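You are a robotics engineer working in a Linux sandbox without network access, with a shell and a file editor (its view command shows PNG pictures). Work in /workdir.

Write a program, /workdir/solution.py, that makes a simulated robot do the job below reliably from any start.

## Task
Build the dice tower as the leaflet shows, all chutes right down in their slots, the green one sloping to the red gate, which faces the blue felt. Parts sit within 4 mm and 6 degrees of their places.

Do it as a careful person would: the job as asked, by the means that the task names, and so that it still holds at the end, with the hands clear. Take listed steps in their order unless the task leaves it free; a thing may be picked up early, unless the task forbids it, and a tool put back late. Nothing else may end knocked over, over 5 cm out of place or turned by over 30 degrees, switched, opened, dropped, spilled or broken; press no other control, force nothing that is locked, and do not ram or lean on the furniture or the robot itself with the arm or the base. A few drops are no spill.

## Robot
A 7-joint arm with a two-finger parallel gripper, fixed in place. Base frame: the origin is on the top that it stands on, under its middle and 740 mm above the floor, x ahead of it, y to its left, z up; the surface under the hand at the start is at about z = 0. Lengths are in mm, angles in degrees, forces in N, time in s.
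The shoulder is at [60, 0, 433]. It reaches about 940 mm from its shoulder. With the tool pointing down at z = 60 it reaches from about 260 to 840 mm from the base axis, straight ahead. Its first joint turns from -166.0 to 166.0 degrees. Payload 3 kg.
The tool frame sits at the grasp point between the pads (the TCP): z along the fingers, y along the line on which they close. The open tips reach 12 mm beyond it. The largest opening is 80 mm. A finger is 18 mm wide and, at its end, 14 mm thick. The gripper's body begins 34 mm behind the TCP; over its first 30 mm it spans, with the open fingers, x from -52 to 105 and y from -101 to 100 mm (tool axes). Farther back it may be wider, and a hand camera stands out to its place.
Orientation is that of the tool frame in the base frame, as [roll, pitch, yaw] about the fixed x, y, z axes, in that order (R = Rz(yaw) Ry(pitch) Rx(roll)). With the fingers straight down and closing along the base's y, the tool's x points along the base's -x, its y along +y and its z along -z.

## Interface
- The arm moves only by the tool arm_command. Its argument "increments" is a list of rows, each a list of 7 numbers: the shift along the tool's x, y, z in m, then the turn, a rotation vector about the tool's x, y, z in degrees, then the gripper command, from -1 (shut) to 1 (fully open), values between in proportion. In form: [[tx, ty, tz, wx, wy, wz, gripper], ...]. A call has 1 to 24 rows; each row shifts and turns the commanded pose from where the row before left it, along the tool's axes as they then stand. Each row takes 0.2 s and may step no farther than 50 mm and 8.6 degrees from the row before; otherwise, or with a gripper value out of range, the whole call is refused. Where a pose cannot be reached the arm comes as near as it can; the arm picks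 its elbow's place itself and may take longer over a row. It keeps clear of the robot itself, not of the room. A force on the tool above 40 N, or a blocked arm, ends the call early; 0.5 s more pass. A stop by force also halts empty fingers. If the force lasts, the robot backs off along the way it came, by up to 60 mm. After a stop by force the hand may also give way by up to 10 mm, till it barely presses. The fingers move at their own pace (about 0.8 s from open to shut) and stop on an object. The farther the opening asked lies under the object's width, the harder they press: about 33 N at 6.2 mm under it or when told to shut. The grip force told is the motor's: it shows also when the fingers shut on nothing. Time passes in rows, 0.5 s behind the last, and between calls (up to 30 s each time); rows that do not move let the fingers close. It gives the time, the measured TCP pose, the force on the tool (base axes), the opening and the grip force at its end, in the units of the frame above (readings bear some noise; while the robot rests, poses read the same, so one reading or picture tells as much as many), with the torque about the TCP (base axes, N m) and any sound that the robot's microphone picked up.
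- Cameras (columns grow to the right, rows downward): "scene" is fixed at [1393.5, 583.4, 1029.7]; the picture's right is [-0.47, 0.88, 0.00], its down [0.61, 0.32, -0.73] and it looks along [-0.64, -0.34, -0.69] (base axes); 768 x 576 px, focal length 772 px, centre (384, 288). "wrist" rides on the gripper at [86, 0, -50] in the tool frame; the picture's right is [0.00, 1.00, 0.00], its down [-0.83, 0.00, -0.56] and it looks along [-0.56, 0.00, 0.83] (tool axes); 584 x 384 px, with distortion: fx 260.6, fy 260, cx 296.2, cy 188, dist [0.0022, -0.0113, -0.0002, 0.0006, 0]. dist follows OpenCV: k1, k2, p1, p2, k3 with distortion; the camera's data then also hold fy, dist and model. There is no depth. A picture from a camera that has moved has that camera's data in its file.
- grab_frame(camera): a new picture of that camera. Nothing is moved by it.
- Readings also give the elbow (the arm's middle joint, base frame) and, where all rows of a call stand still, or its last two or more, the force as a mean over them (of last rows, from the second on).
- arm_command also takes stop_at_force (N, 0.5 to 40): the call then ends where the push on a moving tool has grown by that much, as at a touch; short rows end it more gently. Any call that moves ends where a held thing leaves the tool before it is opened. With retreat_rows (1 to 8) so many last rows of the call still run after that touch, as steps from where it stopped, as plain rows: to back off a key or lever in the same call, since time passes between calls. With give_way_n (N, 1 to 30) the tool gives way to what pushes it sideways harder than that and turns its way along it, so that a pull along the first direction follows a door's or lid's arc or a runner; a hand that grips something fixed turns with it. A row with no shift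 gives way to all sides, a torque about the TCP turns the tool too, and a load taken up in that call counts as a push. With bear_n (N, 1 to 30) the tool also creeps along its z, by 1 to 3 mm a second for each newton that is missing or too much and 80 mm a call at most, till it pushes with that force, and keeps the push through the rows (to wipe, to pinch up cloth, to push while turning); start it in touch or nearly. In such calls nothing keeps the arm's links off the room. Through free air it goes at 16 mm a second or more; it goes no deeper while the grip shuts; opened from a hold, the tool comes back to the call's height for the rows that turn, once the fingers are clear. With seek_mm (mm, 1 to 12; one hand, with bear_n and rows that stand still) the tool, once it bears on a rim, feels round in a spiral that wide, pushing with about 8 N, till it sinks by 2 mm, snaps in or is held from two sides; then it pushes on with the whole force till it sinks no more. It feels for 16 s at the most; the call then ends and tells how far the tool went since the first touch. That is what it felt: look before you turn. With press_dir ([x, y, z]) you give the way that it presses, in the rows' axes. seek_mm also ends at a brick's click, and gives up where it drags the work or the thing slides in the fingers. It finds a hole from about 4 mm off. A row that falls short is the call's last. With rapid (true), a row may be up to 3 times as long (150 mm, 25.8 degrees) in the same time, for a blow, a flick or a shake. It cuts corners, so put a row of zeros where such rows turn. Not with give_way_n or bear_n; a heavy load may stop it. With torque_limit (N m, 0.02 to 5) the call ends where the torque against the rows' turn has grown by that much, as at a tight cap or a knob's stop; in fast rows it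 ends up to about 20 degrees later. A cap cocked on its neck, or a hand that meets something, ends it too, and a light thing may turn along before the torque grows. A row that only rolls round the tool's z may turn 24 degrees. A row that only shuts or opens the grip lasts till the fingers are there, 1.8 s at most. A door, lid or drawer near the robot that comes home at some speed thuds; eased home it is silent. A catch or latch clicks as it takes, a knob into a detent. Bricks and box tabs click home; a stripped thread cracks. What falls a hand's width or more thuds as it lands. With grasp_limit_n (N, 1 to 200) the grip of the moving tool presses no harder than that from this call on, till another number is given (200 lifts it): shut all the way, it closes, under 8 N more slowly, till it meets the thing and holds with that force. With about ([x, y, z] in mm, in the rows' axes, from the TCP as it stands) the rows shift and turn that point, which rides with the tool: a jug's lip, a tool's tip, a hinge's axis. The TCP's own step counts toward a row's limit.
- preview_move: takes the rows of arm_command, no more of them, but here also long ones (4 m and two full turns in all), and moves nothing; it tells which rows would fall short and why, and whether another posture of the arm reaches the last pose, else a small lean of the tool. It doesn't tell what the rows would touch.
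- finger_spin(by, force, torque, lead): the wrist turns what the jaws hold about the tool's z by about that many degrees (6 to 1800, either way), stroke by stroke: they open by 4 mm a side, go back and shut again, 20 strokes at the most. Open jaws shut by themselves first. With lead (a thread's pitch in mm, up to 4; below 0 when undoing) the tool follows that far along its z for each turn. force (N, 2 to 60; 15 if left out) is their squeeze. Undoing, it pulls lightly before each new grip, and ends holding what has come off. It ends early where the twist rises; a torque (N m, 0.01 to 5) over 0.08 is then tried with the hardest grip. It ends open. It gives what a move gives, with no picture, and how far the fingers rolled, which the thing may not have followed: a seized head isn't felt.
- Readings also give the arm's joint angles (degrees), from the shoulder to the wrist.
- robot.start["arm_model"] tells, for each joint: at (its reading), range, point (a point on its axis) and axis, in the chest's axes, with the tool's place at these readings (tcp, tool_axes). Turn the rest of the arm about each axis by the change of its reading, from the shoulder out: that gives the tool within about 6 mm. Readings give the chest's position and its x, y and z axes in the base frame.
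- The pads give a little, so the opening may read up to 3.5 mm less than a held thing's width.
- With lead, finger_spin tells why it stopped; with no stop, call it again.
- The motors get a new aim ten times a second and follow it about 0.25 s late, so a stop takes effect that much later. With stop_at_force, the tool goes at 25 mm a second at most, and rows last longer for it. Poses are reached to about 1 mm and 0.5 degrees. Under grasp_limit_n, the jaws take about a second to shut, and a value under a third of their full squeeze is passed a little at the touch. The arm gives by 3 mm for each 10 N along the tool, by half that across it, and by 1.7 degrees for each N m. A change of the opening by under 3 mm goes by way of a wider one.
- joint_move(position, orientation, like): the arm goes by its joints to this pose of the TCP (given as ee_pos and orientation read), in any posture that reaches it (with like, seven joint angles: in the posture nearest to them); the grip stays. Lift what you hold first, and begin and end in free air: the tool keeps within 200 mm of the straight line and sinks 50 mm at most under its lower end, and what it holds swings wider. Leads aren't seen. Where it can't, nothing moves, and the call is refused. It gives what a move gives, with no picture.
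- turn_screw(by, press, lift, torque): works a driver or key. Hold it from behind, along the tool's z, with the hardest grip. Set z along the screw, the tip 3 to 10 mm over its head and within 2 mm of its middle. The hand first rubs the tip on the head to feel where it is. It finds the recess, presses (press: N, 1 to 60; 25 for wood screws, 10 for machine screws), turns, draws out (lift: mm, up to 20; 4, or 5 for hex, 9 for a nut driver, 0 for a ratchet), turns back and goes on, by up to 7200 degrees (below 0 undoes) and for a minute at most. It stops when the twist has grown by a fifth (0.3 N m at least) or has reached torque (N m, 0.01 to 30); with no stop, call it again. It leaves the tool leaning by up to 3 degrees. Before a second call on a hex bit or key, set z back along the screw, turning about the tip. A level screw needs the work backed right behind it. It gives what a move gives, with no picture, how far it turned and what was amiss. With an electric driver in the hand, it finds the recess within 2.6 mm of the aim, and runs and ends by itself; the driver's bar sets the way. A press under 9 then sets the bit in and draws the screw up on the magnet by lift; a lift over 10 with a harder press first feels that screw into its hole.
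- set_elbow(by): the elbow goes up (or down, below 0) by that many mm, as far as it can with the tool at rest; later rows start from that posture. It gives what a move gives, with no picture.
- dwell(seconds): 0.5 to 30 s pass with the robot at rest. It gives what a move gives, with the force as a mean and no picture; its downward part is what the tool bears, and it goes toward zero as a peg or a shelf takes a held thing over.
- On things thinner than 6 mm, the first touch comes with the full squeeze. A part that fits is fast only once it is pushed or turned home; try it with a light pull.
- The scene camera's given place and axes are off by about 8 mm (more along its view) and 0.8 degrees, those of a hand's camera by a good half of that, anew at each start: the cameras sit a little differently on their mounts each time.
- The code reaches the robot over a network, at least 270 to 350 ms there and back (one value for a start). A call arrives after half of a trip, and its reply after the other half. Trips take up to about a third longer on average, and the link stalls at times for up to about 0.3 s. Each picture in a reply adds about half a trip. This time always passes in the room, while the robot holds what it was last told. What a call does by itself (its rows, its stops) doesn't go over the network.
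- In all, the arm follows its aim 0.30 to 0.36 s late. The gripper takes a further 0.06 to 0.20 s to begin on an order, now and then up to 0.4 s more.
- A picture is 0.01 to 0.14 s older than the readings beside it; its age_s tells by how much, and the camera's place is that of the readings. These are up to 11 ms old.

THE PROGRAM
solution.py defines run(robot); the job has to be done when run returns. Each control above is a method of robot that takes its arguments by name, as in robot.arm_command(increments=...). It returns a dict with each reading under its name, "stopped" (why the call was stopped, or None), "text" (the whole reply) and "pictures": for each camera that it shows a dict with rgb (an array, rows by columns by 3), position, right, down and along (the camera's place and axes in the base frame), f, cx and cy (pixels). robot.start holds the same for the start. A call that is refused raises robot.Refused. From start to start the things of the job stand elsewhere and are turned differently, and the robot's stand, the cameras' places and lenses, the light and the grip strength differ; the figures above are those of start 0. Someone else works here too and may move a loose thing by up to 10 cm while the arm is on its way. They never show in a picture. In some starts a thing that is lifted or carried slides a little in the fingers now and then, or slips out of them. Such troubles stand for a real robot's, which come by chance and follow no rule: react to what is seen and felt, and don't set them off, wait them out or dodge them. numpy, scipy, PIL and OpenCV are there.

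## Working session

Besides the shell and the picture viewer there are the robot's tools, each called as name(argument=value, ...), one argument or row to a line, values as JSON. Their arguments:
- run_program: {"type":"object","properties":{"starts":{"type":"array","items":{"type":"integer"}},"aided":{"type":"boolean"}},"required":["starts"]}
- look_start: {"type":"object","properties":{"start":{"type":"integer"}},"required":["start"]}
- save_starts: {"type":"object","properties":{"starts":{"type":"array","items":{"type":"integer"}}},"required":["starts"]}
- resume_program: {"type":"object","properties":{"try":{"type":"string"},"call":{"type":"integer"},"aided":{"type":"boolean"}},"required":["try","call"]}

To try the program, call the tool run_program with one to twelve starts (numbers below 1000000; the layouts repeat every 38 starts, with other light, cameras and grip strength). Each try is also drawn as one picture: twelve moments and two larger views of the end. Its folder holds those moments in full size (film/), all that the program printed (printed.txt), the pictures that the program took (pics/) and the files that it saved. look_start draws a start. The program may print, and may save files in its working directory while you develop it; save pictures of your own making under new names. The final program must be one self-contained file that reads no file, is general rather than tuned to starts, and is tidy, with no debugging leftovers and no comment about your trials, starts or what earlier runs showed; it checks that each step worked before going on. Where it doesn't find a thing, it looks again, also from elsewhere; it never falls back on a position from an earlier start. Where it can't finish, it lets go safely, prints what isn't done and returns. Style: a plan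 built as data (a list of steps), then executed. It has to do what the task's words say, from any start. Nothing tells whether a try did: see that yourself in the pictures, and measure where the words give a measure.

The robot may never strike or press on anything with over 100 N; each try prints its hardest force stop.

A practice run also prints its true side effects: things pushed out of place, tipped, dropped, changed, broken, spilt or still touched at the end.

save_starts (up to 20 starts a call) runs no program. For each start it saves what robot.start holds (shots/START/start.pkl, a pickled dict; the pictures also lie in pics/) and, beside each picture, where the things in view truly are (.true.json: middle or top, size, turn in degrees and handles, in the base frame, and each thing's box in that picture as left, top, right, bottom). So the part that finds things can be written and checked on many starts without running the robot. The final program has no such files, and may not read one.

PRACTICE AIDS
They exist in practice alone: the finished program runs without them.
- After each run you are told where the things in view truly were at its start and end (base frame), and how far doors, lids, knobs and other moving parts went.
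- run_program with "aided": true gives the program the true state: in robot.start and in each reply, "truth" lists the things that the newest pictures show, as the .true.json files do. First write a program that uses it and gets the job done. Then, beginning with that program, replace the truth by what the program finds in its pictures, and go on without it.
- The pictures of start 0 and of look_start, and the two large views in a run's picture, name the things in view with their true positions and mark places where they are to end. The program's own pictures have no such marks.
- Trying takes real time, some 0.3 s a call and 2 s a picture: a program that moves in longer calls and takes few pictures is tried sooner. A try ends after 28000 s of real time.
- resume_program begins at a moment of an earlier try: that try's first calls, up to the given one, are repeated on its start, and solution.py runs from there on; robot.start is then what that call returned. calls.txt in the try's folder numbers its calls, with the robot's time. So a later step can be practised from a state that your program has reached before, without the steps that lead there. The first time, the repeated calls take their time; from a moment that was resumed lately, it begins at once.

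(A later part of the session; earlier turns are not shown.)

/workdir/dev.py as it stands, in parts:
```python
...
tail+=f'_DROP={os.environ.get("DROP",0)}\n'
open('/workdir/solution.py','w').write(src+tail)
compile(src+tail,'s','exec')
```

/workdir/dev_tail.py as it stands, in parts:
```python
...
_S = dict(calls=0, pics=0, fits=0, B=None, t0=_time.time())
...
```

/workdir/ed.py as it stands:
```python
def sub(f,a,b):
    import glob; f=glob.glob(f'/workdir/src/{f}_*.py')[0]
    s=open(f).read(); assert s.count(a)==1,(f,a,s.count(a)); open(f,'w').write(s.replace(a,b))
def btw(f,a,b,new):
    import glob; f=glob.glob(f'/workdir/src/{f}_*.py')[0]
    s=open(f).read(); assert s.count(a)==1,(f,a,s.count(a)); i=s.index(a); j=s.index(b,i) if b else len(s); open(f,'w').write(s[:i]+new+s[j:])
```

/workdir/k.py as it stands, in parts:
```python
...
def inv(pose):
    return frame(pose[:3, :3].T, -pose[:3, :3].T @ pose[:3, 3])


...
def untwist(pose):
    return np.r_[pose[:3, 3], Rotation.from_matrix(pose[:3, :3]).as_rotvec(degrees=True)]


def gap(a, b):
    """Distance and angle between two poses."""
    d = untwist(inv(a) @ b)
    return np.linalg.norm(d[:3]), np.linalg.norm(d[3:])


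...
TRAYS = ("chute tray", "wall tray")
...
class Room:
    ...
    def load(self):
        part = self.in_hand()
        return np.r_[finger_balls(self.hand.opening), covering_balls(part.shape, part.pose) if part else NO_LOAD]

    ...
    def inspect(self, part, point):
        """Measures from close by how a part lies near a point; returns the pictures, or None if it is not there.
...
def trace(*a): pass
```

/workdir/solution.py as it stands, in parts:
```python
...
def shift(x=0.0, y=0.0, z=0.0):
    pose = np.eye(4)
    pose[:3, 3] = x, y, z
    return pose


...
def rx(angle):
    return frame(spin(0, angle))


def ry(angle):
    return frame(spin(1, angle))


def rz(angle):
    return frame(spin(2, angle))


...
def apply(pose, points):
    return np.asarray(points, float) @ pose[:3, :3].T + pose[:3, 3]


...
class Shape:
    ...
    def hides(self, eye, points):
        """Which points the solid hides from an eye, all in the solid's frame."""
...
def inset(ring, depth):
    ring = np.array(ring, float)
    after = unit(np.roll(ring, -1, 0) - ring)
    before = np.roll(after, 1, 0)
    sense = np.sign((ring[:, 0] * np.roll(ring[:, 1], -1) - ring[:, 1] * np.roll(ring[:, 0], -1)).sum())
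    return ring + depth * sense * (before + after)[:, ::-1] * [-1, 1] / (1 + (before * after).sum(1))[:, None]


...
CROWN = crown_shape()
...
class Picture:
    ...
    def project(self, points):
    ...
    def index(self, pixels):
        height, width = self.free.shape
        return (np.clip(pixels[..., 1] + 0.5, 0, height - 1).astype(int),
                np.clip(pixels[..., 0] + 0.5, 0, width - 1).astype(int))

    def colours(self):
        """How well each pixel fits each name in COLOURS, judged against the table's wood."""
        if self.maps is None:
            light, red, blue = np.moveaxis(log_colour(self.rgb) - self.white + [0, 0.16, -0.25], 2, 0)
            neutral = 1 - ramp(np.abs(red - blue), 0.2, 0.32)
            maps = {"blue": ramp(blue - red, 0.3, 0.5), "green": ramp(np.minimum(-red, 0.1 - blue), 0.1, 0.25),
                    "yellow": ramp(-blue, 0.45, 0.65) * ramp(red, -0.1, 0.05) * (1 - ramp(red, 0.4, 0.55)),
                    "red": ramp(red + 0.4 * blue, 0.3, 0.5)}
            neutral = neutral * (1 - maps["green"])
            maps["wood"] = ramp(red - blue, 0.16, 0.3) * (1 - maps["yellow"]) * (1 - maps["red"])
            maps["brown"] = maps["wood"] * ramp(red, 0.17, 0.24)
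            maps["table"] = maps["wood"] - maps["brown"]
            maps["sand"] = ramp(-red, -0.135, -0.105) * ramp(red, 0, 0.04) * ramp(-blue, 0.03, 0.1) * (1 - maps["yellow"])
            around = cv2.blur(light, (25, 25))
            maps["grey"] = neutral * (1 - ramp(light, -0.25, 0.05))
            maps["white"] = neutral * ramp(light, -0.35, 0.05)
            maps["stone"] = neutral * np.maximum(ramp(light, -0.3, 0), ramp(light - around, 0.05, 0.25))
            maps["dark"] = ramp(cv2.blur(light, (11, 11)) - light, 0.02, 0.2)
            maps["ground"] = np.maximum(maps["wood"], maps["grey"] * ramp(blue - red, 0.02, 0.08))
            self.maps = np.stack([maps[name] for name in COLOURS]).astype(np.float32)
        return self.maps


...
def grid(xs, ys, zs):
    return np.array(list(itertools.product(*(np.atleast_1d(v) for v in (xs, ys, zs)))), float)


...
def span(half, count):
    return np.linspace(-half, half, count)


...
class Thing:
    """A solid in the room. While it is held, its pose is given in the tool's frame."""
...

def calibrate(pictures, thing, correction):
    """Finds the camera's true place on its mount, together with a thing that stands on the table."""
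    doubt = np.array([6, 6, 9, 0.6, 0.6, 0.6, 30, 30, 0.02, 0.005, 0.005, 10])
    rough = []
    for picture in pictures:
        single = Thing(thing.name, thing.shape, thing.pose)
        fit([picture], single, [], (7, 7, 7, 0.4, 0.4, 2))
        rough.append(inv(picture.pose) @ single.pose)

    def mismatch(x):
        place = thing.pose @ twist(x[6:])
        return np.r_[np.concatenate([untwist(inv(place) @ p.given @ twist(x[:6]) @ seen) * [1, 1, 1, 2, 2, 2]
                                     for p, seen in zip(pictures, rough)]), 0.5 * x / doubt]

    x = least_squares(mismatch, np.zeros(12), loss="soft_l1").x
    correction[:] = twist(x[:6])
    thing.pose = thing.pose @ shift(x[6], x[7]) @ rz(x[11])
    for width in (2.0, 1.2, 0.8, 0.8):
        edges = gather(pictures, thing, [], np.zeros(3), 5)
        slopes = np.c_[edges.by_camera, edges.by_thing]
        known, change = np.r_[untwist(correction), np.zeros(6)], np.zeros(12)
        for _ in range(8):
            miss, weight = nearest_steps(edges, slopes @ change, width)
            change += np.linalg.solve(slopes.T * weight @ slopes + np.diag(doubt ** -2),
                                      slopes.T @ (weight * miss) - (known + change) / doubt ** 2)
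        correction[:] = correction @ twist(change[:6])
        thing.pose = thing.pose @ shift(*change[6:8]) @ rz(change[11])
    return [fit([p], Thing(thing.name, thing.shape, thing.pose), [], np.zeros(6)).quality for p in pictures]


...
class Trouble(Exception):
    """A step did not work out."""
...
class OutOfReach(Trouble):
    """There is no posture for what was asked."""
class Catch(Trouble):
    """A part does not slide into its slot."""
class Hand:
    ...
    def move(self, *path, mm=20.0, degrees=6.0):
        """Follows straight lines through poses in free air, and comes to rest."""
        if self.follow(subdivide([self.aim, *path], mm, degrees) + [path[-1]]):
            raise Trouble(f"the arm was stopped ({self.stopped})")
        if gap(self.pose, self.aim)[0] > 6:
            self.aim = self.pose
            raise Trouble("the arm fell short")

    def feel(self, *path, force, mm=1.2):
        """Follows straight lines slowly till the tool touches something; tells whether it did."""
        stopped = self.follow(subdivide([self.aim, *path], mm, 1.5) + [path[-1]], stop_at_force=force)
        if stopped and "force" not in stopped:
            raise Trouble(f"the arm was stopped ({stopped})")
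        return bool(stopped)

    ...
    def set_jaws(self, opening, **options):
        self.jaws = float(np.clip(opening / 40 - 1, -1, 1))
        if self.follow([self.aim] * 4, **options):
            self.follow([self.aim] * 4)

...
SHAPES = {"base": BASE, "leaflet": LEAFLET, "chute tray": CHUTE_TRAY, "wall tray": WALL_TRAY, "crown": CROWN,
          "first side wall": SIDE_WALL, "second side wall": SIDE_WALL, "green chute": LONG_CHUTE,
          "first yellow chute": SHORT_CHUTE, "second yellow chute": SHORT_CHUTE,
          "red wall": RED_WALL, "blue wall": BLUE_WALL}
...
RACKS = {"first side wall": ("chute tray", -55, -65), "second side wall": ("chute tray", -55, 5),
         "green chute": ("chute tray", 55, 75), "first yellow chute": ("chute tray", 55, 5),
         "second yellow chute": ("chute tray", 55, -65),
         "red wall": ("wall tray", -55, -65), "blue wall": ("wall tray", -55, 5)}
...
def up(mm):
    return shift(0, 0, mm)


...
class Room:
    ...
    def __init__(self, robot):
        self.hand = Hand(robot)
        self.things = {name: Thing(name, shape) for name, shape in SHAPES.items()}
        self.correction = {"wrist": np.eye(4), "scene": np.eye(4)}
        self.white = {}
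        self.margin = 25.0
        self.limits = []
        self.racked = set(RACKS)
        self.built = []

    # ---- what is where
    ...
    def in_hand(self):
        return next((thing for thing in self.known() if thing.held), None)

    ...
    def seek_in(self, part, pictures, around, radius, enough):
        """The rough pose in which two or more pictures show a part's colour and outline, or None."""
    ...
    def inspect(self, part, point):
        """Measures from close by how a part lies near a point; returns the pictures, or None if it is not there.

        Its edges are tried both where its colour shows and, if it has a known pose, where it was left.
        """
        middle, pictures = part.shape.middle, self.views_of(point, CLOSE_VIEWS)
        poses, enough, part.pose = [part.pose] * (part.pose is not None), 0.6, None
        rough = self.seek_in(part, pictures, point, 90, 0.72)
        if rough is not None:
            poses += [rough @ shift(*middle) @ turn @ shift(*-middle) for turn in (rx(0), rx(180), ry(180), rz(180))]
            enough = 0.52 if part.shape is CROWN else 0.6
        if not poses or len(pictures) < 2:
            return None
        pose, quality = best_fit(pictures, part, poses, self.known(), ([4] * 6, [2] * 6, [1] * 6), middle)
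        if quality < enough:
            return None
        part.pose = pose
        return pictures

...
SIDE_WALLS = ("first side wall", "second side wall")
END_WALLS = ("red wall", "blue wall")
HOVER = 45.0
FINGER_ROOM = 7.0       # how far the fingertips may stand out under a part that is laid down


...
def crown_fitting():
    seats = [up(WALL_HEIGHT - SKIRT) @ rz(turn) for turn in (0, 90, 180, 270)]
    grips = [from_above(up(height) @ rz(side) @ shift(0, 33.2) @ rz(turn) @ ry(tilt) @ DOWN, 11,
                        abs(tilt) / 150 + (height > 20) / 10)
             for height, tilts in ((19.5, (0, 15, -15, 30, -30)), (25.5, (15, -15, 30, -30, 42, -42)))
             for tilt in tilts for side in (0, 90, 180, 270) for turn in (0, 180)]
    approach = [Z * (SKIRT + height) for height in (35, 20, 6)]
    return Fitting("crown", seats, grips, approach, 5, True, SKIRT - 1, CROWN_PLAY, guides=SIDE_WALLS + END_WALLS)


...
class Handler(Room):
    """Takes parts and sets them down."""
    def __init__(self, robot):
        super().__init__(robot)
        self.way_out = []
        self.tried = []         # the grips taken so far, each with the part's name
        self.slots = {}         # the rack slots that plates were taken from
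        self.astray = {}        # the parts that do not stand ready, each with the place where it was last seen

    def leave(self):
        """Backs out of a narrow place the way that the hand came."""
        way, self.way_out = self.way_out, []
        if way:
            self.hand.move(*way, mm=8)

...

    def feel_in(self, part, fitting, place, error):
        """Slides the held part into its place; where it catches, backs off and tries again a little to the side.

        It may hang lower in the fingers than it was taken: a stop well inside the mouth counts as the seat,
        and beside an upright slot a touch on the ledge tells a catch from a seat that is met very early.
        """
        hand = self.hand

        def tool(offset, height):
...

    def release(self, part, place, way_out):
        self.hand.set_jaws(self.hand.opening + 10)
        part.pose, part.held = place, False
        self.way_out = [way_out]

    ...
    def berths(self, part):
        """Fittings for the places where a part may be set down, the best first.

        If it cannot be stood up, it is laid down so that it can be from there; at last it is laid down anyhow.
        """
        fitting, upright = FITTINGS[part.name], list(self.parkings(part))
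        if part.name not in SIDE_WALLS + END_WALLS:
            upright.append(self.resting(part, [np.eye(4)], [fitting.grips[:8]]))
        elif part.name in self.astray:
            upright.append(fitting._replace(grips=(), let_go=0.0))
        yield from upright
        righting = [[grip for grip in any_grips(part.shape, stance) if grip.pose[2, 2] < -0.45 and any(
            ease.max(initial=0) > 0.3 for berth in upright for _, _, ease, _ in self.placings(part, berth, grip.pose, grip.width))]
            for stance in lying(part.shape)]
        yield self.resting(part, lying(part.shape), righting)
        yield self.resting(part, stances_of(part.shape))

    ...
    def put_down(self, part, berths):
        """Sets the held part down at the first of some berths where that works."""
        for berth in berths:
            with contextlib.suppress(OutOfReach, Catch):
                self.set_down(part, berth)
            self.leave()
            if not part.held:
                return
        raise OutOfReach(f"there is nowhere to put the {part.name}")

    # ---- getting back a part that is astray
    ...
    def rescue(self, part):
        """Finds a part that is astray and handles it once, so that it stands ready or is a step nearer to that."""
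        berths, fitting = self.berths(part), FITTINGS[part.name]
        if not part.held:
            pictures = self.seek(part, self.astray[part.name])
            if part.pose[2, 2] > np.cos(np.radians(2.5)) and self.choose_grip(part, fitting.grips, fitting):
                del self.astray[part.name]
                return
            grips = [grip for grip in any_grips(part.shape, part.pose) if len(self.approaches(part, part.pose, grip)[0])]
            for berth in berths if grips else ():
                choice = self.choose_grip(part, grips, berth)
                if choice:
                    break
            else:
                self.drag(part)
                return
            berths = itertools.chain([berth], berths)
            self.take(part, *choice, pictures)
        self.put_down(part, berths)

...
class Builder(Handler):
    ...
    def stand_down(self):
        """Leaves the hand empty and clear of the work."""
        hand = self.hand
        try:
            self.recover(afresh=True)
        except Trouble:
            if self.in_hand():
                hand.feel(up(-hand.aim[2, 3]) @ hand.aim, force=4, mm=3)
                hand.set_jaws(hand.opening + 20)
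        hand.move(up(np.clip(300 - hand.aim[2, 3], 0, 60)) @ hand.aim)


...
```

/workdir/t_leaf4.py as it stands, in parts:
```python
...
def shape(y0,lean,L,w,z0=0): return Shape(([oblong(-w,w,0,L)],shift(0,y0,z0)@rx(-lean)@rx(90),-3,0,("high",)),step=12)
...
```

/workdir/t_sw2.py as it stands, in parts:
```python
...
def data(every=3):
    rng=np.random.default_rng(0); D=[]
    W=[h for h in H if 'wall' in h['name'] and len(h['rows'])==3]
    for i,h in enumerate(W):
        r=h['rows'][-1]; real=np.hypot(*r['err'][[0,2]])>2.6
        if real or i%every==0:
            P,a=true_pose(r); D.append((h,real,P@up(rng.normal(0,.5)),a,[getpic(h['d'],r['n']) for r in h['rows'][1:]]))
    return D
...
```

```bash
cd /workdir; cat > t_tr.py <<'E'
from show import *
import re
L=pickle.load(open('layouts.pkl','rb'))
E={t:[] for t in TRAYS}
for d in sorted(glob.glob('runs/04[124]*')+glob.glob('runs/03[0-4]*')+glob.glob('runs/029*')):
    try: ck=pickle.load(open(d+'/ck2.pkl','rb'))
    except: continue
    n=int(re.findall(r'start(\d+)',d)[0])%38
    for t in TRAYS:
        g=gap(ck['things'][t]['pose'],L[n][t]); E[t].append(round(g[0],1))
        if g[0]>5: print(d,t,np.round(g,1),np.round(untwist(inv(L[n][t])@ck['things'][t]['pose'])[:2],1),'r %.0f'%np.hypot(*L[n][t][:2,3]),re.findall(r'fit \d+ %s .*? (q \S+)'%t,open(d+'/trace.txt').read())[:1])
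for t in TRAYS: print(t,np.percentile(E[t],[50,75,90,100]),len(E[t]))
E
python3 t_tr.py; grep -n "calibrate" runs/044_start337/trace.txt; (timeout 300 python3 t_sw2.py "[dict(two=1,C=.1,sig=1.3),dict(two=1,C=.14,sig=1.3,base=.2),dict(two=1,C=.1,sig=1.6,base=.4)]" > o1.txt & timeout 300 python3 t_sw2.py "[dict(two=1,C=.1,sig=1.3,pen=.3),dict(two=1,C=.1,sig=1.3,base=.1),dict(two=1,C=.14,sig=1.6,base=.3)]" > o2.txt; wait); cat o1.txt o2.txt
```

```text
runs/029_start200 wall tray [5.7 0.2] [-5.5 -1.6] r 829 ['q 0.67']
runs/029_start212 wall tray [5.7 0.7] [-5.7  0.2] r 856 ['q 0.73']
runs/033_start130 wall tray [5.2 1. ] [-4.6  2.6] r 872 ['q 0.78']
runs/034_start132 wall tray [5.  0.1] [-5. -0.] r 853 ['q 0.75']
runs/034_start138 wall tray [5.6 0.4] [-5.6  0.8] r 850 ['q 0.77']
runs/041_start328 wall tray [5. 0.] [-5.   0.1] r 850 ['q 0.76']
runs/042_start154 wall tray [5.4 0.7] [-5.3 -1.4] r 914 ['q 0.71']
runs/044_start337 wall tray [8.5 0.9] [-3.8 -7.6] r 891 ['q 0.67']
chute tray [1.3   1.875 2.78  4.5  ] 62
wall tray [2.6   4.375 5.    8.5  ] 62
30:[19] calibrate [0.67 0.72 0.66 0.67] [-0.51 -1.03  0.54  0.06 -0.2   1.04]
138
{'C': 0.1, 'sig': 1.3} 1 {'side wall': '73: 0.81 0.95 0.99', 'blue wall': '36: 1.00 1.00 1.00', 'red wall': '29: 0.93 0.93 0.97'} -0.5/0.0 -0.2/0.0 -0.2/0.0 -0.2/0.0 2.8/3.0 0.2/0.0 -0.5/0.0 2.2/3.0 0.0/0.0 7.2/-3.0 0.0/0.0 -0.2/0.0 -0.2/0.0 0.0/0.0 0.8/0.0 19s
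{'C': 0.14, 'sig': 1.3, 'base': 0.2} 1 {'side wall': '73: 0.78 0.93 0.99', 'blue wall': '36: 1.00 1.00 1.00', 'red wall': '29: 0.90 0.90 0.93'} -0.2/0.0 -0.2/0.0 -0.2/0.0 -0.2/0.0 2.8/3.0 0.2/0.0 -0.5/0.0 2.2/3.0 0.0/0.0 7.2/-3.0 -1.0/0.0 -0.2/0.0 -0.2/0.0 0.0/0.0 0.8/0.0 20s
{'C': 0.1, 'sig': 1.6, 'base': 0.4} 1 {'side wall': '73: 0.81 0.95 0.96', 'blue wall': '36: 1.00 1.00 1.00', 'red wall': '29: 0.90 0.90 0.93'} -0.2/0.0 -0.2/0.0 -0.2/0.0 -0.2/0.0 2.8/3.0 0.2/0.0 -0.5/0.0 2.2/3.0 0.0/0.0 7.8/-3.0 -1.0/0.0 -0.2/0.0 -0.2/0.0 0.0/0.0 0.0/0.0 19s
138
{'C': 0.1, 'sig': 1.3, 'pen': 0.3} 1 {'side wall': '73: 0.79 0.96 0.99', 'blue wall': '36: 1.00 1.00 1.00', 'red wall': '29: 0.93 0.93 0.97'} -0.5/0.0 -0.2/0.0 -0.2/0.0 -0.2/0.0 2.8/3.0 0.2/0.0 -0.5/0.0 2.2/3.0 0.0/0.0 14.0/-3.0 0.0/0.0 -0.2/0.0 -0.2/0.0 0.0/0.0 0.8/0.0 19s
{'C': 0.1, 'sig': 1.3, 'base': 0.1} 1 {'side wall': '73: 0.81 0.92 0.99', 'blue wall': '36: 1.00 1.00 1.00', 'red wall': '29: 0.93 0.93 0.97'} -0.5/0.0 -0.2/0.0 -0.2/0.0 -0.2/0.0 2.8/3.0 0.2/0.0 -0.5/0.0 2.2/3.0 0.0/0.0 7.2/-3.0 0.0/0.0 -0.2/0.0 -0.2/0.0 0.0/0.0 0.8/0.0 19s
{'C': 0.14, 'sig': 1.6, 'base': 0.3} 1 {'side wall': '73: 0.81 0.95 0.96', 'blue wall': '36: 1.00 1.00 1.00', 'red wall': '29: 0.86 0.86 0.90'} -0.2/0.0 -0.2/0.0 -0.2/0.0 -0.2/0.0 2.8/3.0 0.2/0.0 -0.5/0.0 2.2/3.0 0.0/0.0 7.8/-3.0 -1.0/0.0 -0.2/0.0 -0.2/0.0 0.0/0.0 0.0/0.0 18s
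```

```bash
cd /workdir; cat > /tmp/p.py <<'E'
from ed import sub,btw
sub('e','''def calibrate(pictures, thing, correction):''','''def swing_of(pictures, part):
    """The pose of a held plate that is seen edge-on and may have swung in the fingers; its foot keeps its height.

    Its corners show as steps across the narrow strip that it makes in the pictures.
    """
    corners = np.insert(inset(part.shape.prisms[0][0][0], -0.5), 1, 0, axis=1)
    corners = corners[(np.abs(corners[:, 0]) > part.shape.half[0] - 1) | (corners[:, 2] < 1)]
    nudges, steps, options = grid(span(1.5, 7), 0, span(1.5, 7)), [picture.row_steps() for picture in pictures], []
    for angle in span(14, 113):
        turn = inv(part.pose) @ ry(angle) @ part.pose
        pose = part.pose @ shift(0, 0, -apply(turn, corners)[:, 2].min()) @ turn
        value = -0.08 * abs(angle) - 0.14 * (nudges ** 2).sum(1)
        for picture, step in zip(pictures, steps):
            eye = apply(inv(picture.tool @ pose), picture.pose[:3, 3]) * [1, 0, 1]
            pixels = picture.project(apply(picture.tool @ pose, corners[~part.shape.hides(eye, corners)] + nudges[:, None]))
            rows = pixels[len(nudges) // 2, :, 1]
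            value = value + step[picture.index(pixels)] @ (1 / (np.abs(rows[:, None] - rows) < 2.5).sum(1))
        options.append((value.max(), pose))
    return max(options, key=lambda option: option[0])[1]


def calibrate(pictures, thing, correction):''')
sub('e','''    def colours(self):''','''    def row_steps(self):
        """How much each pixel speaks for a step in colour from one row to the next; below 0 speaks against one."""
        rgb = cv2.blur(self.rgb, (3, 1))
        contrast = np.linalg.norm(np.roll(rgb, 1, 0) - np.roll(rgb, -1, 0), axis=2) / (rgb.mean(2) + 40)
        peaks = contrast ** 2 / (contrast ** 2 + 0.1 ** 2) * (contrast >= cv2.dilate(contrast, np.ones((3, 1))))
        steps = np.max([np.roll(peaks, rows, 0) * np.exp(-0.3 * rows ** 2) for rows in range(-3, 4)], 0) - 0.3
        steps[:3] = steps[-3:] = 0.2
        return steps

    def colours(self):''')
E
PYTHONPATH=. python3 /tmp/p.py; python3 dev.py; cp final_v14.py solution.py; cat > t_sw4.py <<'E'
from t_sw2 import *
rng=np.random.default_rng(1); res={}; R=[]
for h,real,P,a,pics in data(2):
    b=0 if real else rng.uniform(-9,9); sh=SHAPES[h['name']]
    T=inv(P)@ry(-b)@P; Q=P@up(-apply(T,sh.points)[:,2].min()+.45)@T
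    e=untwist(swing_of(pics,Thing('x',sh,Q,True))@inv(P))[4]
    res.setdefault(h['name'][-9:],[]).append(e-a)
    if real: R.append('%.1f/%.1f'%(e,a))
print({k:'%d: %.2f %.2f %.2f'%(len(v),np.mean(np.abs(v)<=.5),np.mean(np.abs(v)<=1),np.mean(np.abs(v)<=2)) for k,v in res.items()},' '.join(R))
E
timeout 500 python3 t_sw4.py; grep -h "\] feel" runs/041*/trace.txt | head -20; python3 - <<'E'
import glob,re,collections
c=collections.Counter()
for d in glob.glob('/workdir/runs/0[2-4]*'):
    try: T=open(d+'/trace.txt').read()
    except: continue
    if int(d.split('/')[-1][:3])<26: continue
    for blk in T.split('==== step')[1:]:
        if 'wall' in blk[:40]:
            n=len(re.findall(r'\] feel',blk)); sag=re.findall(r'ledge (\S+)',blk)
            c[n]+=1
            if n>3: print(d[-12:],blk[:32],n,sag)
print(sorted(c.items()))
E
```

```text
{'side wall': '110: 0.54 0.79 0.83', 'blue wall': '27: 0.59 0.85 0.85', 'red wall': '63: 0.41 0.62 0.67'} -0.2/0.0 -0.3/0.0 0.2/0.0 -0.3/0.0 2.8/3.0 0.2/0.0 -0.3/0.0 2.3/3.0 0.0/0.0 0.2/-3.0 -0.0/0.0 -0.2/0.0 -0.0/0.0 0.0/0.0 0.8/0.0
[55] feel True [0. 0.] 0.99 [-0.14 -1.54  0.99  0.1   0.02  0.05]
[89] feel True [0. 0.] 1.04 [ 0.81 -0.88  1.04  0.2  -0.03 -0.  ]
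[123] feel True [0. 0.] -0.63 [ 0.77 -0.29 -0.63 -0.    0.07  0.01]
[157] feel True [0. 0.] -0.71 [ 0.34 -0.07 -0.71  0.1   0.05  0.12]
[192] feel True [0. 0.] -1.91 [ 1.15  1.12 -1.91  0.2   0.06 -0.17]
[226] feel True [0. 0.] 1.11 [ 1.41 -0.23  1.11 -0.   -0.13 -0.18]
[261] feel False [0. 0.] 12.78 [ 1.23  0.18 12.78 -0.2   0.01 -0.03]
[292] feel True [0. 0.] 1.50 [ 0.31  0.97  1.5  -0.13  0.16  0.22]
[55] feel True [0. 0.] 1.10 [ 1.12  1.29  1.1  -0.1  -0.17 -0.02]
[89] feel True [0. 0.] 0.97 [ 0.05  0.17  0.97  0.1  -0.01 -0.2 ]
[123] feel True [0. 0.] -0.20 [ 0.09  0.84 -0.2   0.   -0.03  0.21]
[156] feel True [0. 0.] -1.31 [ 0.84  0.53 -1.31 -0.   -0.07 -0.03]
[189] feel True [0. 0.] -1.19 [-0.72  0.33 -1.19  0.   -0.01  0.05]
[222] feel True [0. 0.] 1.04 [ 1.05  0.03  1.04  0.   -0.04  0.15]
[254] feel False [0. 0.] 12.93 [ 0.92  0.14 12.93 -0.19 -0.05  0.06]
[287] feel True [0. 0.] 1.96 [-0.45  0.87  1.96 -0.06 -0.    0.08]
[66] feel True [0. 0.] 1.06 [-1.16  0.25  1.06  0.2  -0.14  0.01]
[100] feel True [0. 0.] 0.54 [-0.84  0.84  0.54  0.    0.03 -0.05]
[136] feel True [0. 0.] -0.42 [-0.18  1.45 -0.42 -0.1   0.08  0.07]
[172] feel True [0. 0.] -1.55 [ 0.19  0.5  -1.55  0.   -0.1  -0.16]
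/026_start83  4 stand the second side wall t  4 ['0.36']
042_start147  10 stand the blue wall t 611.90 5 ['0.10']
034_start142  3 stand the first side wall t 8 6 ['0.09']
041_start326  10 stand the blue wall t 505.20 5 ['-0.22']
044_start337  10 stand the blue wall t 625.60 7 ['0.01']
027_start110  3 stand the first side wall t 1 17 ['2.42']
033_start122  3 stand the first side wall t 5 57 ['29.72']
034_start134  9 stand the red gate wall t 657 4 ['0.37']
/026_start85  9 stand the red gate wall t 511 89 []
/026_start85  9 stand the red gate wall t 994 93 []
/026_start85  9 stand the red gate wall t 150 302 []
027_start104  3 stand the first side wall t 9 9 ['24.26']
027_start106  4 stand the second side wall t  7 ['-1.03']
034_start143  9 stand the red gate wall t 830 43 ['-3.46']
029_start200  4 stand the second side wall t  21 ['0.24']
[(0, 106), (1, 265), (2, 22), (3, 5), (4, 2), (5, 2), (6, 1), (7, 2), (9, 1), (17, 1), (21, 1), (43, 1), (57, 1), (89, 1), (93, 1), (302, 1)]
```

```bash
cd /workdir; cat > t_sw4.py <<'E'
from t_sw2 import *
import k,inspect
D=data(2)
for pr in sys.argv[1:]:
  exec(inspect.getsource(k.swing_of).replace('-0.08 *',f'-{pr} *'))
  rng=np.random.default_rng(1); res={}; R=[]
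  for h,real,P,a,pics in D:
    b=0 if real or rng.random()<.4 else rng.uniform(-9,9); sh=SHAPES[h['name']]
    Q=ry(-b)@P
    for _ in range(4):
        T=inv(Q)@ry(b)@Q; F=Q@up(-apply(T,sh.points)[:,2].min()+.45)@T; Q=shift(*(P-F)[:3,3])@Q
    e=untwist(swing_of(pics,Thing('x',sh,Q,True))@inv(P))[4]
    res.setdefault((h['name'][-9:],b!=0),[]).append(e-a)
    if real: R.append('%.1f/%.1f'%(e,a))
  print(pr,{k:'%d: %.2f %.2f %.2f'%(len(v),np.mean(np.abs(v)<=.51),np.mean(np.abs(v)<=1.01),np.mean(np.abs(v)<=2.01)) for k,v in sorted(res.items())},' '.join(R))
E
(timeout 500 python3 t_sw4.py 0.08 > o1.txt & timeout 500 python3 t_sw4.py 0.04 > o2.txt; wait); cat o1.txt o2.txt; grep -n "feel\|ledge" runs/034_start143/trace.txt | tail -48 | cut -c1-60 | head -50; grep -n "feel\|ledge" runs/029_start200/trace.txt | head -24 | cut -c1-60
```

```text
0.08 {('blue wall', False): '15: 1.00 1.00 1.00', ('blue wall', True): '12: 1.00 1.00 1.00', ('red wall', False): '29: 1.00 1.00 1.00', ('red wall', True): '34: 0.85 0.94 0.97', ('side wall', False): '48: 0.85 0.98 0.98', ('side wall', True): '62: 0.76 0.90 0.94'} -0.2/0.0 -0.3/0.0 0.2/0.0 -0.3/0.0 2.8/3.0 0.2/0.0 -0.2/0.0 2.2/3.0 -0.0/0.0 0.2/-3.0 -0.0/0.0 -0.3/0.0 -0.0/0.0 0.0/0.0 0.7/0.0
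0.04 {('blue wall', False): '15: 1.00 1.00 1.00', ('blue wall', True): '12: 1.00 1.00 1.00', ('red wall', False): '29: 0.97 0.97 0.97', ('red wall', True): '34: 0.82 0.97 0.97', ('side wall', False): '48: 0.85 0.98 0.98', ('side wall', True): '62: 0.77 0.92 0.97'} -0.2/0.0 -0.3/0.0 0.2/0.0 -0.3/0.0 2.8/3.0 0.2/0.0 -0.2/0.0 2.2/3.0 -0.0/0.0 7.3/-3.0 -0.0/0.0 -0.3/0.0 -0.0/0.0 0.0/0.0 0.7/0.0
507:[414] feel True [0. 0.] 18.31 [ 0.27 -2.99 18.31 -0.04 -
508:[416] ledge -3.46
510:[417] feel True [-1.2  0. ] 21.97 [-1.69 -3.43 21.97 -0.
512:[418] feel True [1.2 0. ] 21.77 [ 1.29 -3.11 21.77 -0.04
514:[419] feel True [-2.4  0. ] 21.97 [-2.67 -3.45 21.97 -0.
516:[420] feel True [2.4 0. ] 21.96 [ 2.7  -3.9  21.96 -0.04
518:[421] feel True [ 0.  -1.2] 22.08 [ 0.57 -4.68 22.08  0.
520:[422] feel True [0.  1.2] 21.79 [ 0.15 -2.88 21.79  0.06
522:[423] feel True [-3.6  0. ] 21.98 [-3.02 -2.07 21.98 -0.
524:[424] feel True [3.6 0. ] 21.77 [ 3.36 -2.15 21.77 -0.04
526:[425] feel True [-1.2 -1.2] 21.97 [-1.37 -3.53 21.97 -0.
528:[426] feel True [-1.2  1.2] 21.98 [-1.79 -1.23 21.98 -0.
530:[427] feel True [ 1.2 -1.2] 22.06 [ 0.88 -3.68 22.06 -0.
532:[428] feel True [1.2 1.2] 21.97 [ 0.71 -1.7  21.97 -0.04
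534:[429] feel True [-4.8  0. ] 21.97 [-5.01 -3.1  21.97 -0.
536:[430] feel True [4.8 0. ] 22.06 [ 4.68 -3.73 22.06 -0.04
538:[431] feel True [-2.4 -1.2] 21.86 [-2.17 -4.8  21.86 -0.
540:[432] feel True [-2.4  1.2] 21.87 [-2.45 -2.98 21.87 -0.
542:[433] feel True [ 2.4 -1.2] 21.97 [ 2.31 -2.92 21.97 -0.
544:[434] feel True [2.4 1.2] 22.07 [ 2.62 -0.62 22.07 -0.04
546:[435] feel True [-6.  0.] 22.08 [-5.25 -1.56 22.08 -0.04
548:[437] feel True [6. 0.] 22.08 [ 6.46 -2.05 22.08  0.06 -
550:[438] feel True [ 0.  -2.4] 21.90 [ 1.03 -4.09 21.9   0.
552:[439] feel True [0.  2.4] 21.72 [ 0.93  0.69 21.72  0.16
554:[440] feel True [-3.6 -1.2] 21.91 [-2.94 -3.42 21.91  0.
556:[441] feel True [-3.6  1.2] 21.82 [-3.05 -0.87 21.82  0.
558:[442] feel True [ 3.6 -1.2] 21.90 [ 4.38 -3.57 21.9   0.
560:[443] feel True [3.6 1.2] 22.10 [ 4.33 -2.29 22.1   0.16
562:[444] feel True [-7.2  0. ] 22.23 [-6.68 -0.57 22.23  0.
564:[446] feel True [7.2 0. ] 22.00 [ 7.64 -1.49 22.    0.16
566:[447] feel True [-1.2 -2.4] 21.90 [-0.32 -3.73 21.9   0.
568:[448] feel True [-1.2  2.4] 21.92 [-0.63  0.59 21.92  0.
570:[449] feel True [ 1.2 -2.4] 21.90 [ 1.8  -4.9  21.9   0.
572:[450] feel True [1.2 2.4] 21.82 [ 2.02  0.14 21.82  0.16
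574:[451] feel True [-8.4  0. ] 22.02 [-7.42 -2.09 22.02  0.
576:[453] feel True [8.4 0. ] 22.00 [ 9.25 -2.17 22.    0.16
578:[455] feel True [-4.8 -1.2] 21.91 [-3.89 -4.08 21.91  0.
580:[456] feel True [-4.8  1.2] 21.92 [-3.87 -1.14 21.92  0.
582:[457] feel True [ 4.8 -1.2] 22.00 [ 5.68 -3.65 22.    0.
584:[458] feel True [4.8 1.2] 21.80 [ 5.98 -1.71 21.8   0.16
586:[459] feel True [-2.4 -2.4] 21.91 [-1.87 -2.97 21.91  0.
588:[460] feel True [-2.4  2.4] 21.91 [-1.52  2.33 21.91  0.
590:[461] feel True [ 2.4 -2.4] 21.90 [ 3.4  -3.22 21.9   0.
592:[463] feel True [2.4 2.4] 3.42 [ 3.65  1.47  3.42  0.16 
648:[506] feel True [0. 0.] 2.58 [-0.74 -2.09  2.58  0.03  0
677:[537] feel True [0. 0.] 3.80 [ 2.56 -0.45  3.8  -0.1   0
706:[567] feel False [0. 0.] 15.27 [-1.46 -1.25 15.27 -0.   
756:[599] feel True [0. 0.] 3.67 [ 0.32  2.25  3.67  0.13 -0
79:[57] feel True [0. 0.] 0.91 [-0.12  0.4   0.91  0.2   0.0
112:[92] feel True [0. 0.] 20.64 [-0.26  1.37 20.64 -0.17  0
114:[94] ledge 0.24
116:[95] feel True [-1.2  0. ] 20.50 [-1.99  1.18 20.5  -0.1
118:[96] feel True [1.2 0. ] 20.60 [ 1.51  0.46 20.6  -0.17 
120:[97] feel True [-2.4  0. ] 20.30 [-3.04  0.84 20.3  -0.2
122:[98] feel True [2.4 0. ] 19.90 [ 2.72  1.02 19.9  -0.26 
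124:[99] feel True [ 0.  -1.2] 20.50 [-0.87 -0.53 20.5  -0.1
126:[100] feel True [0.  1.2] 20.40 [-0.05  2.83 20.4  -0.26
128:[101] feel True [-3.6  0. ] 20.30 [-3.66  1.48 20.3  -0.
130:[102] feel True [3.6 0. ] 20.40 [ 3.34  1.39 20.4  -0.09
132:[103] feel True [-1.2 -1.2] 20.00 [-1.47 -0.17 20.   -0.
134:[104] feel True [-1.2  1.2] 20.30 [-1.58  2.04 20.3  -0.
136:[105] feel True [ 1.2 -1.2] 20.50 [ 0.91  0.17 20.5  -0.
138:[106] feel True [1.2 1.2] 20.30 [-0.63  2.67 20.3  -0.17
140:[107] feel True [-4.8  0. ] 20.30 [-6.14  1.69 20.3  -0.
142:[108] feel True [4.8 0. ] 20.50 [ 2.54  1.62 20.5  -0.26
144:[109] feel True [-2.4 -1.2] 20.20 [-4.06  0.15 20.2  -0.
146:[110] feel True [-2.4  1.2] 20.40 [-4.16  2.28 20.4  -0.
148:[111] feel True [ 2.4 -1.2] 20.30 [ 0.76 -0.18 20.3  -0.
150:[112] feel True [2.4 1.2] 20.40 [ 1.14  2.36 20.4  -0.17
152:[113] feel True [-6.  0.] 20.00 [-8.03  1.16 20.   -0.26
154:[115] feel True [6. 0.] 0.80 [ 3.72  1.04  0.8  -0.43 -0
207:[162] feel True [0. 0.] -0.49 [-0.46 -0.02 -0.49 -0.   -
```

```bash
cd /workdir; cat > /tmp/p.py <<'E'
from ed import sub,btw
sub('e','value = -0.08 * abs(angle)','value = -0.07 * abs(angle)')
btw('i','    def feel_in(self, part, fitting, place, error):','    def release(','''    def has_swung(self, part, views):
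        """Looks at the held wall from some tool poses; tells whether it has swung in the fingers, and notes how far."""
        pictures = []
        for view in views:
            self.hand.move(view, mm=6)
            pictures.append(self.picture())
        pose = swing_of(pictures, part)
        trace("NOTE swing", untwist(pose @ inv(part.pose))[4])
        if gap(pose, part.pose)[1] < 1.2:
            return False
        part.pose = pose
        return True

    def feel_in(self, part, fitting, place, error):
        """Slides the held part into its place; where it catches, backs off and tries again a little to the side.

        It may hang lower in the fingers than it was taken: a stop well inside the mouth counts as the seat,
        and beside an upright slot a touch on the ledge tells a catch from a seat that is met very early.
        """
        hand, mouth = self.hand, fitting.mouth

        def tool(offset, height):
            return shift(*-error) @ place @ shift(*offset) @ up(height) @ inv(part.pose)

        def height_now():
            return (inv(place) @ hand.pose @ part.pose)[2, 3]

        centre = offset = np.zeros(3)
        ledge = Y * np.copysign(8, (place - self.tower)[:3, 3] @ place[:3, 1])
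        lowest, caught, tries, way = np.inf, np.inf, iter(()), [tool(offset, height_now() - 1.5)]
        for count in range(MOST_PROBES):
            force, mm = (min(fitting.force, 5), 0.9) if count else (fitting.force, 1.2)
            hand.feel(*way, tool(offset, fitting.let_go or -6), force=force, mm=mm)
            height = height_now()
            trace("feel", bool(hand.stopped), offset[:2], height, untwist(inv(place) @ hand.pose @ part.pose))
            if height < -4:
                raise Catch(f"there is nothing under the {part.name}")
            if height < min(mouth, caught) - 3:
                return
            way = [tool(offset, height + 4)]
            if part.shape is not CROWN and place[2, 2] > 0.9 and count % 12 == 0:
                hand.move(tool(offset, height + 25), tool(ledge, height + 25), mm=6)
                hand.feel(tool(ledge, mouth - 5), force=4, mm=1.4)
                sag = height_now() - mouth
                trace("NOTE ledge", sag)
                part.pose, height = part.pose @ up(-sag), height - sag
                way = [tool(ledge, max(height, mouth) + 4)]
                if height < mouth - 3:
                    way.append(tool(offset, mouth + 4))
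                    continue
                if part.name in WALLS and (count or abs(sag) > 2):
                    way = []
                    if self.has_swung(part, [tool(ledge, mouth + 10), tool(offset, mouth + 25)]):
                        offset, lowest = np.zeros(3), np.inf
                        way = [tool(offset, mouth + 20)]
                        continue
            if height < lowest - 4:
                lowest, centre, tries = height, offset, iter(fitting.play[int(height < mouth + 12)])
            step = next(tries, None)
            if step is None:
                break
            offset, caught = centre + step, height
            way.append(tool(offset, height + 4))
        part.pose = part.pose @ up(max(0, mouth - height))
        raise Catch(f"the {part.name} does not go in")

''')
sub('h','''END_WALLS = ("red wall", "blue wall")
''','''END_WALLS = ("red wall", "blue wall")
WALLS = SIDE_WALLS + END_WALLS
MOST_PROBES = 70
''')
sub('h','guides=SIDE_WALLS + END_WALLS)','guides=WALLS)')
sub('i','if part.name not in SIDE_WALLS + END_WALLS:','if part.name not in WALLS:')
sub('i','np.cos(np.radians(2.5)) and self.choose_grip','np.cos(np.radians(5)) and self.choose_grip')
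# the slot that it came from
sub('i','''        self.slots = {}         # the rack slots that plates were taken from
''','')
sub('g','''        self.racked = set(RACKS)
''','''        self.racked = set(RACKS)
        self.slots = {}         # the rack slots that plates were taken from
''')
sub('g','''        Its edges are tried both where its colour shows and, if it has a known pose, where it was left.
''','''        Its edges are tried where it was left, in a slot that it may have dropped back into, and where its colour shows.
''')
sub('g','''        rough = self.seek_in(part, pictures, point, 90, 0.72)
        if rough is not None:
            poses += [rough @ shift(*middle) @ turn @ shift(*-middle) for turn in (rx(0), rx(180), ry(180), rz(180))]
''','''        if part.name in self.slots and np.linalg.norm(apply(self.slots[part.name], middle) - point) < 40:
            poses.append(self.slots[part.name])
        rough = self.seek_in(part, pictures, point, 90, 0.72)
        if rough is not None:
            turned = [rough @ shift(*middle) @ turn @ shift(*-middle) for turn in (rx(0), rx(180), ry(180), rz(180))]
            poses += [pose for pose in turned if part.shape is CROWN or pose[2, 2] > -0.97]
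''')
sub('i','''        """Sets the held part down at the first of some berths where that works."""''','''        """Sets the held part down at the first of some berths where that works, else right where it is."""''')
sub('i','''        raise OutOfReach(f"there is nowhere to put the {part.name}")
''','''        self.lower(part)

    def lower(self, part):
        """Lowers the held part till it touches something, and lets go of it there."""
        hand = self.hand
        hand.feel(up(-hand.aim[2, 3]) @ hand.aim, force=4, mm=2)
        self.release(part, hand.pose @ part.pose, hand.aim @ up(-HOVER))
        self.astray[part.name] = apply(part.pose, part.shape.middle)
        self.leave()
''')
sub('j','''                hand.feel(up(-hand.aim[2, 3]) @ hand.aim, force=4, mm=3)
                hand.set_jaws(hand.opening + 20)
''','''                self.lower(self.in_hand())
''')
E
PYTHONPATH=. python3 /tmp/p.py; cat >> dev_tail.py <<'E'
_take0 = Handler.take
def _take(B, part, *a):
    _take0(B, part, *a)
    if _SWING and part.name in WALLS and part.name not in _S.setdefault('swung', []):
        _S['swung'].append(part.name)
        rng = np.random.default_rng(int(abs(B.hand.pose[0, 3]) * 10)); mode = rng.random()
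        if mode < .7:
            a, s = rng.uniform(-7, 7), rng.uniform(3, 10)
            part.pose = ry(a) @ part.pose @ up(s); trace('NOTE TESTSWING', part.name, -a, s)
        elif not _S.get('back'):
            _S['back'] = True; hand = B.hand; slot = B.slots[part.name]
            hand.move(up(-HOVER + 12) @ hand.aim); hand.feel(up(-12) @ hand.aim, force=4)
            if (hand.pose @ part.pose)[2, 3] < slot[2, 3] + 13:
                hand.set_jaws(20); hand.move(up(70) @ hand.aim); hand.set_jaws(0)
                trace('NOTE TESTBACK', part.name); raise Trouble('test drop')
            hand.move(up(40) @ hand.aim)
Handler.take = _take
E
sed -i "s|^open('/workdir/solution.py','w').write(src+tail)|tail+=f'_SWING={os.environ.get(\"SWING\",0)}\\\\n'\n&|" dev.py; tail -4 dev.py; SWING=1 python3 dev.py; tail -5 solution.py; (timeout 200 python3 rsim.py flat 0 1 & timeout 200 python3 sim.py 0; wait)
```

```text
tail+=f'_DROP={os.environ.get("DROP",0)}\n'
tail+=f'_SWING={os.environ.get("SWING",0)}\n'
open('/workdir/solution.py','w').write(src+tail)
compile(src+tail,'s','exec')
_LAST=99
_RESUME=None
_PATCH=''
_DROP=0
_SWING=1
0 L0 first side wa [432. 128.   2.] r450 z: [-0.0, -1.0, 0.0] ok G(w56 0.23) RACK G(w5 0.23) 4s
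1 L1 second side w [531. 232.  30.] r579 z: [-0.0, 1.0, 0.0] ok - G(w56 0.28) RACK G(w5 0.44) 6s
 0 wall  73 over -108 jr  3 near   92  604  |(9) |(2) |5  480 z271 j145 |3  652 z347 j276 |2  616 z234 j148 |2  266 z190 j100 |3  482 z269 j117 |3  713 z274 j131 |1  133 z232 j 76 |2  402 z268 j 88 15s [0.0, [0.0, 0.0, 26.0], 0.86, 0.86]
```

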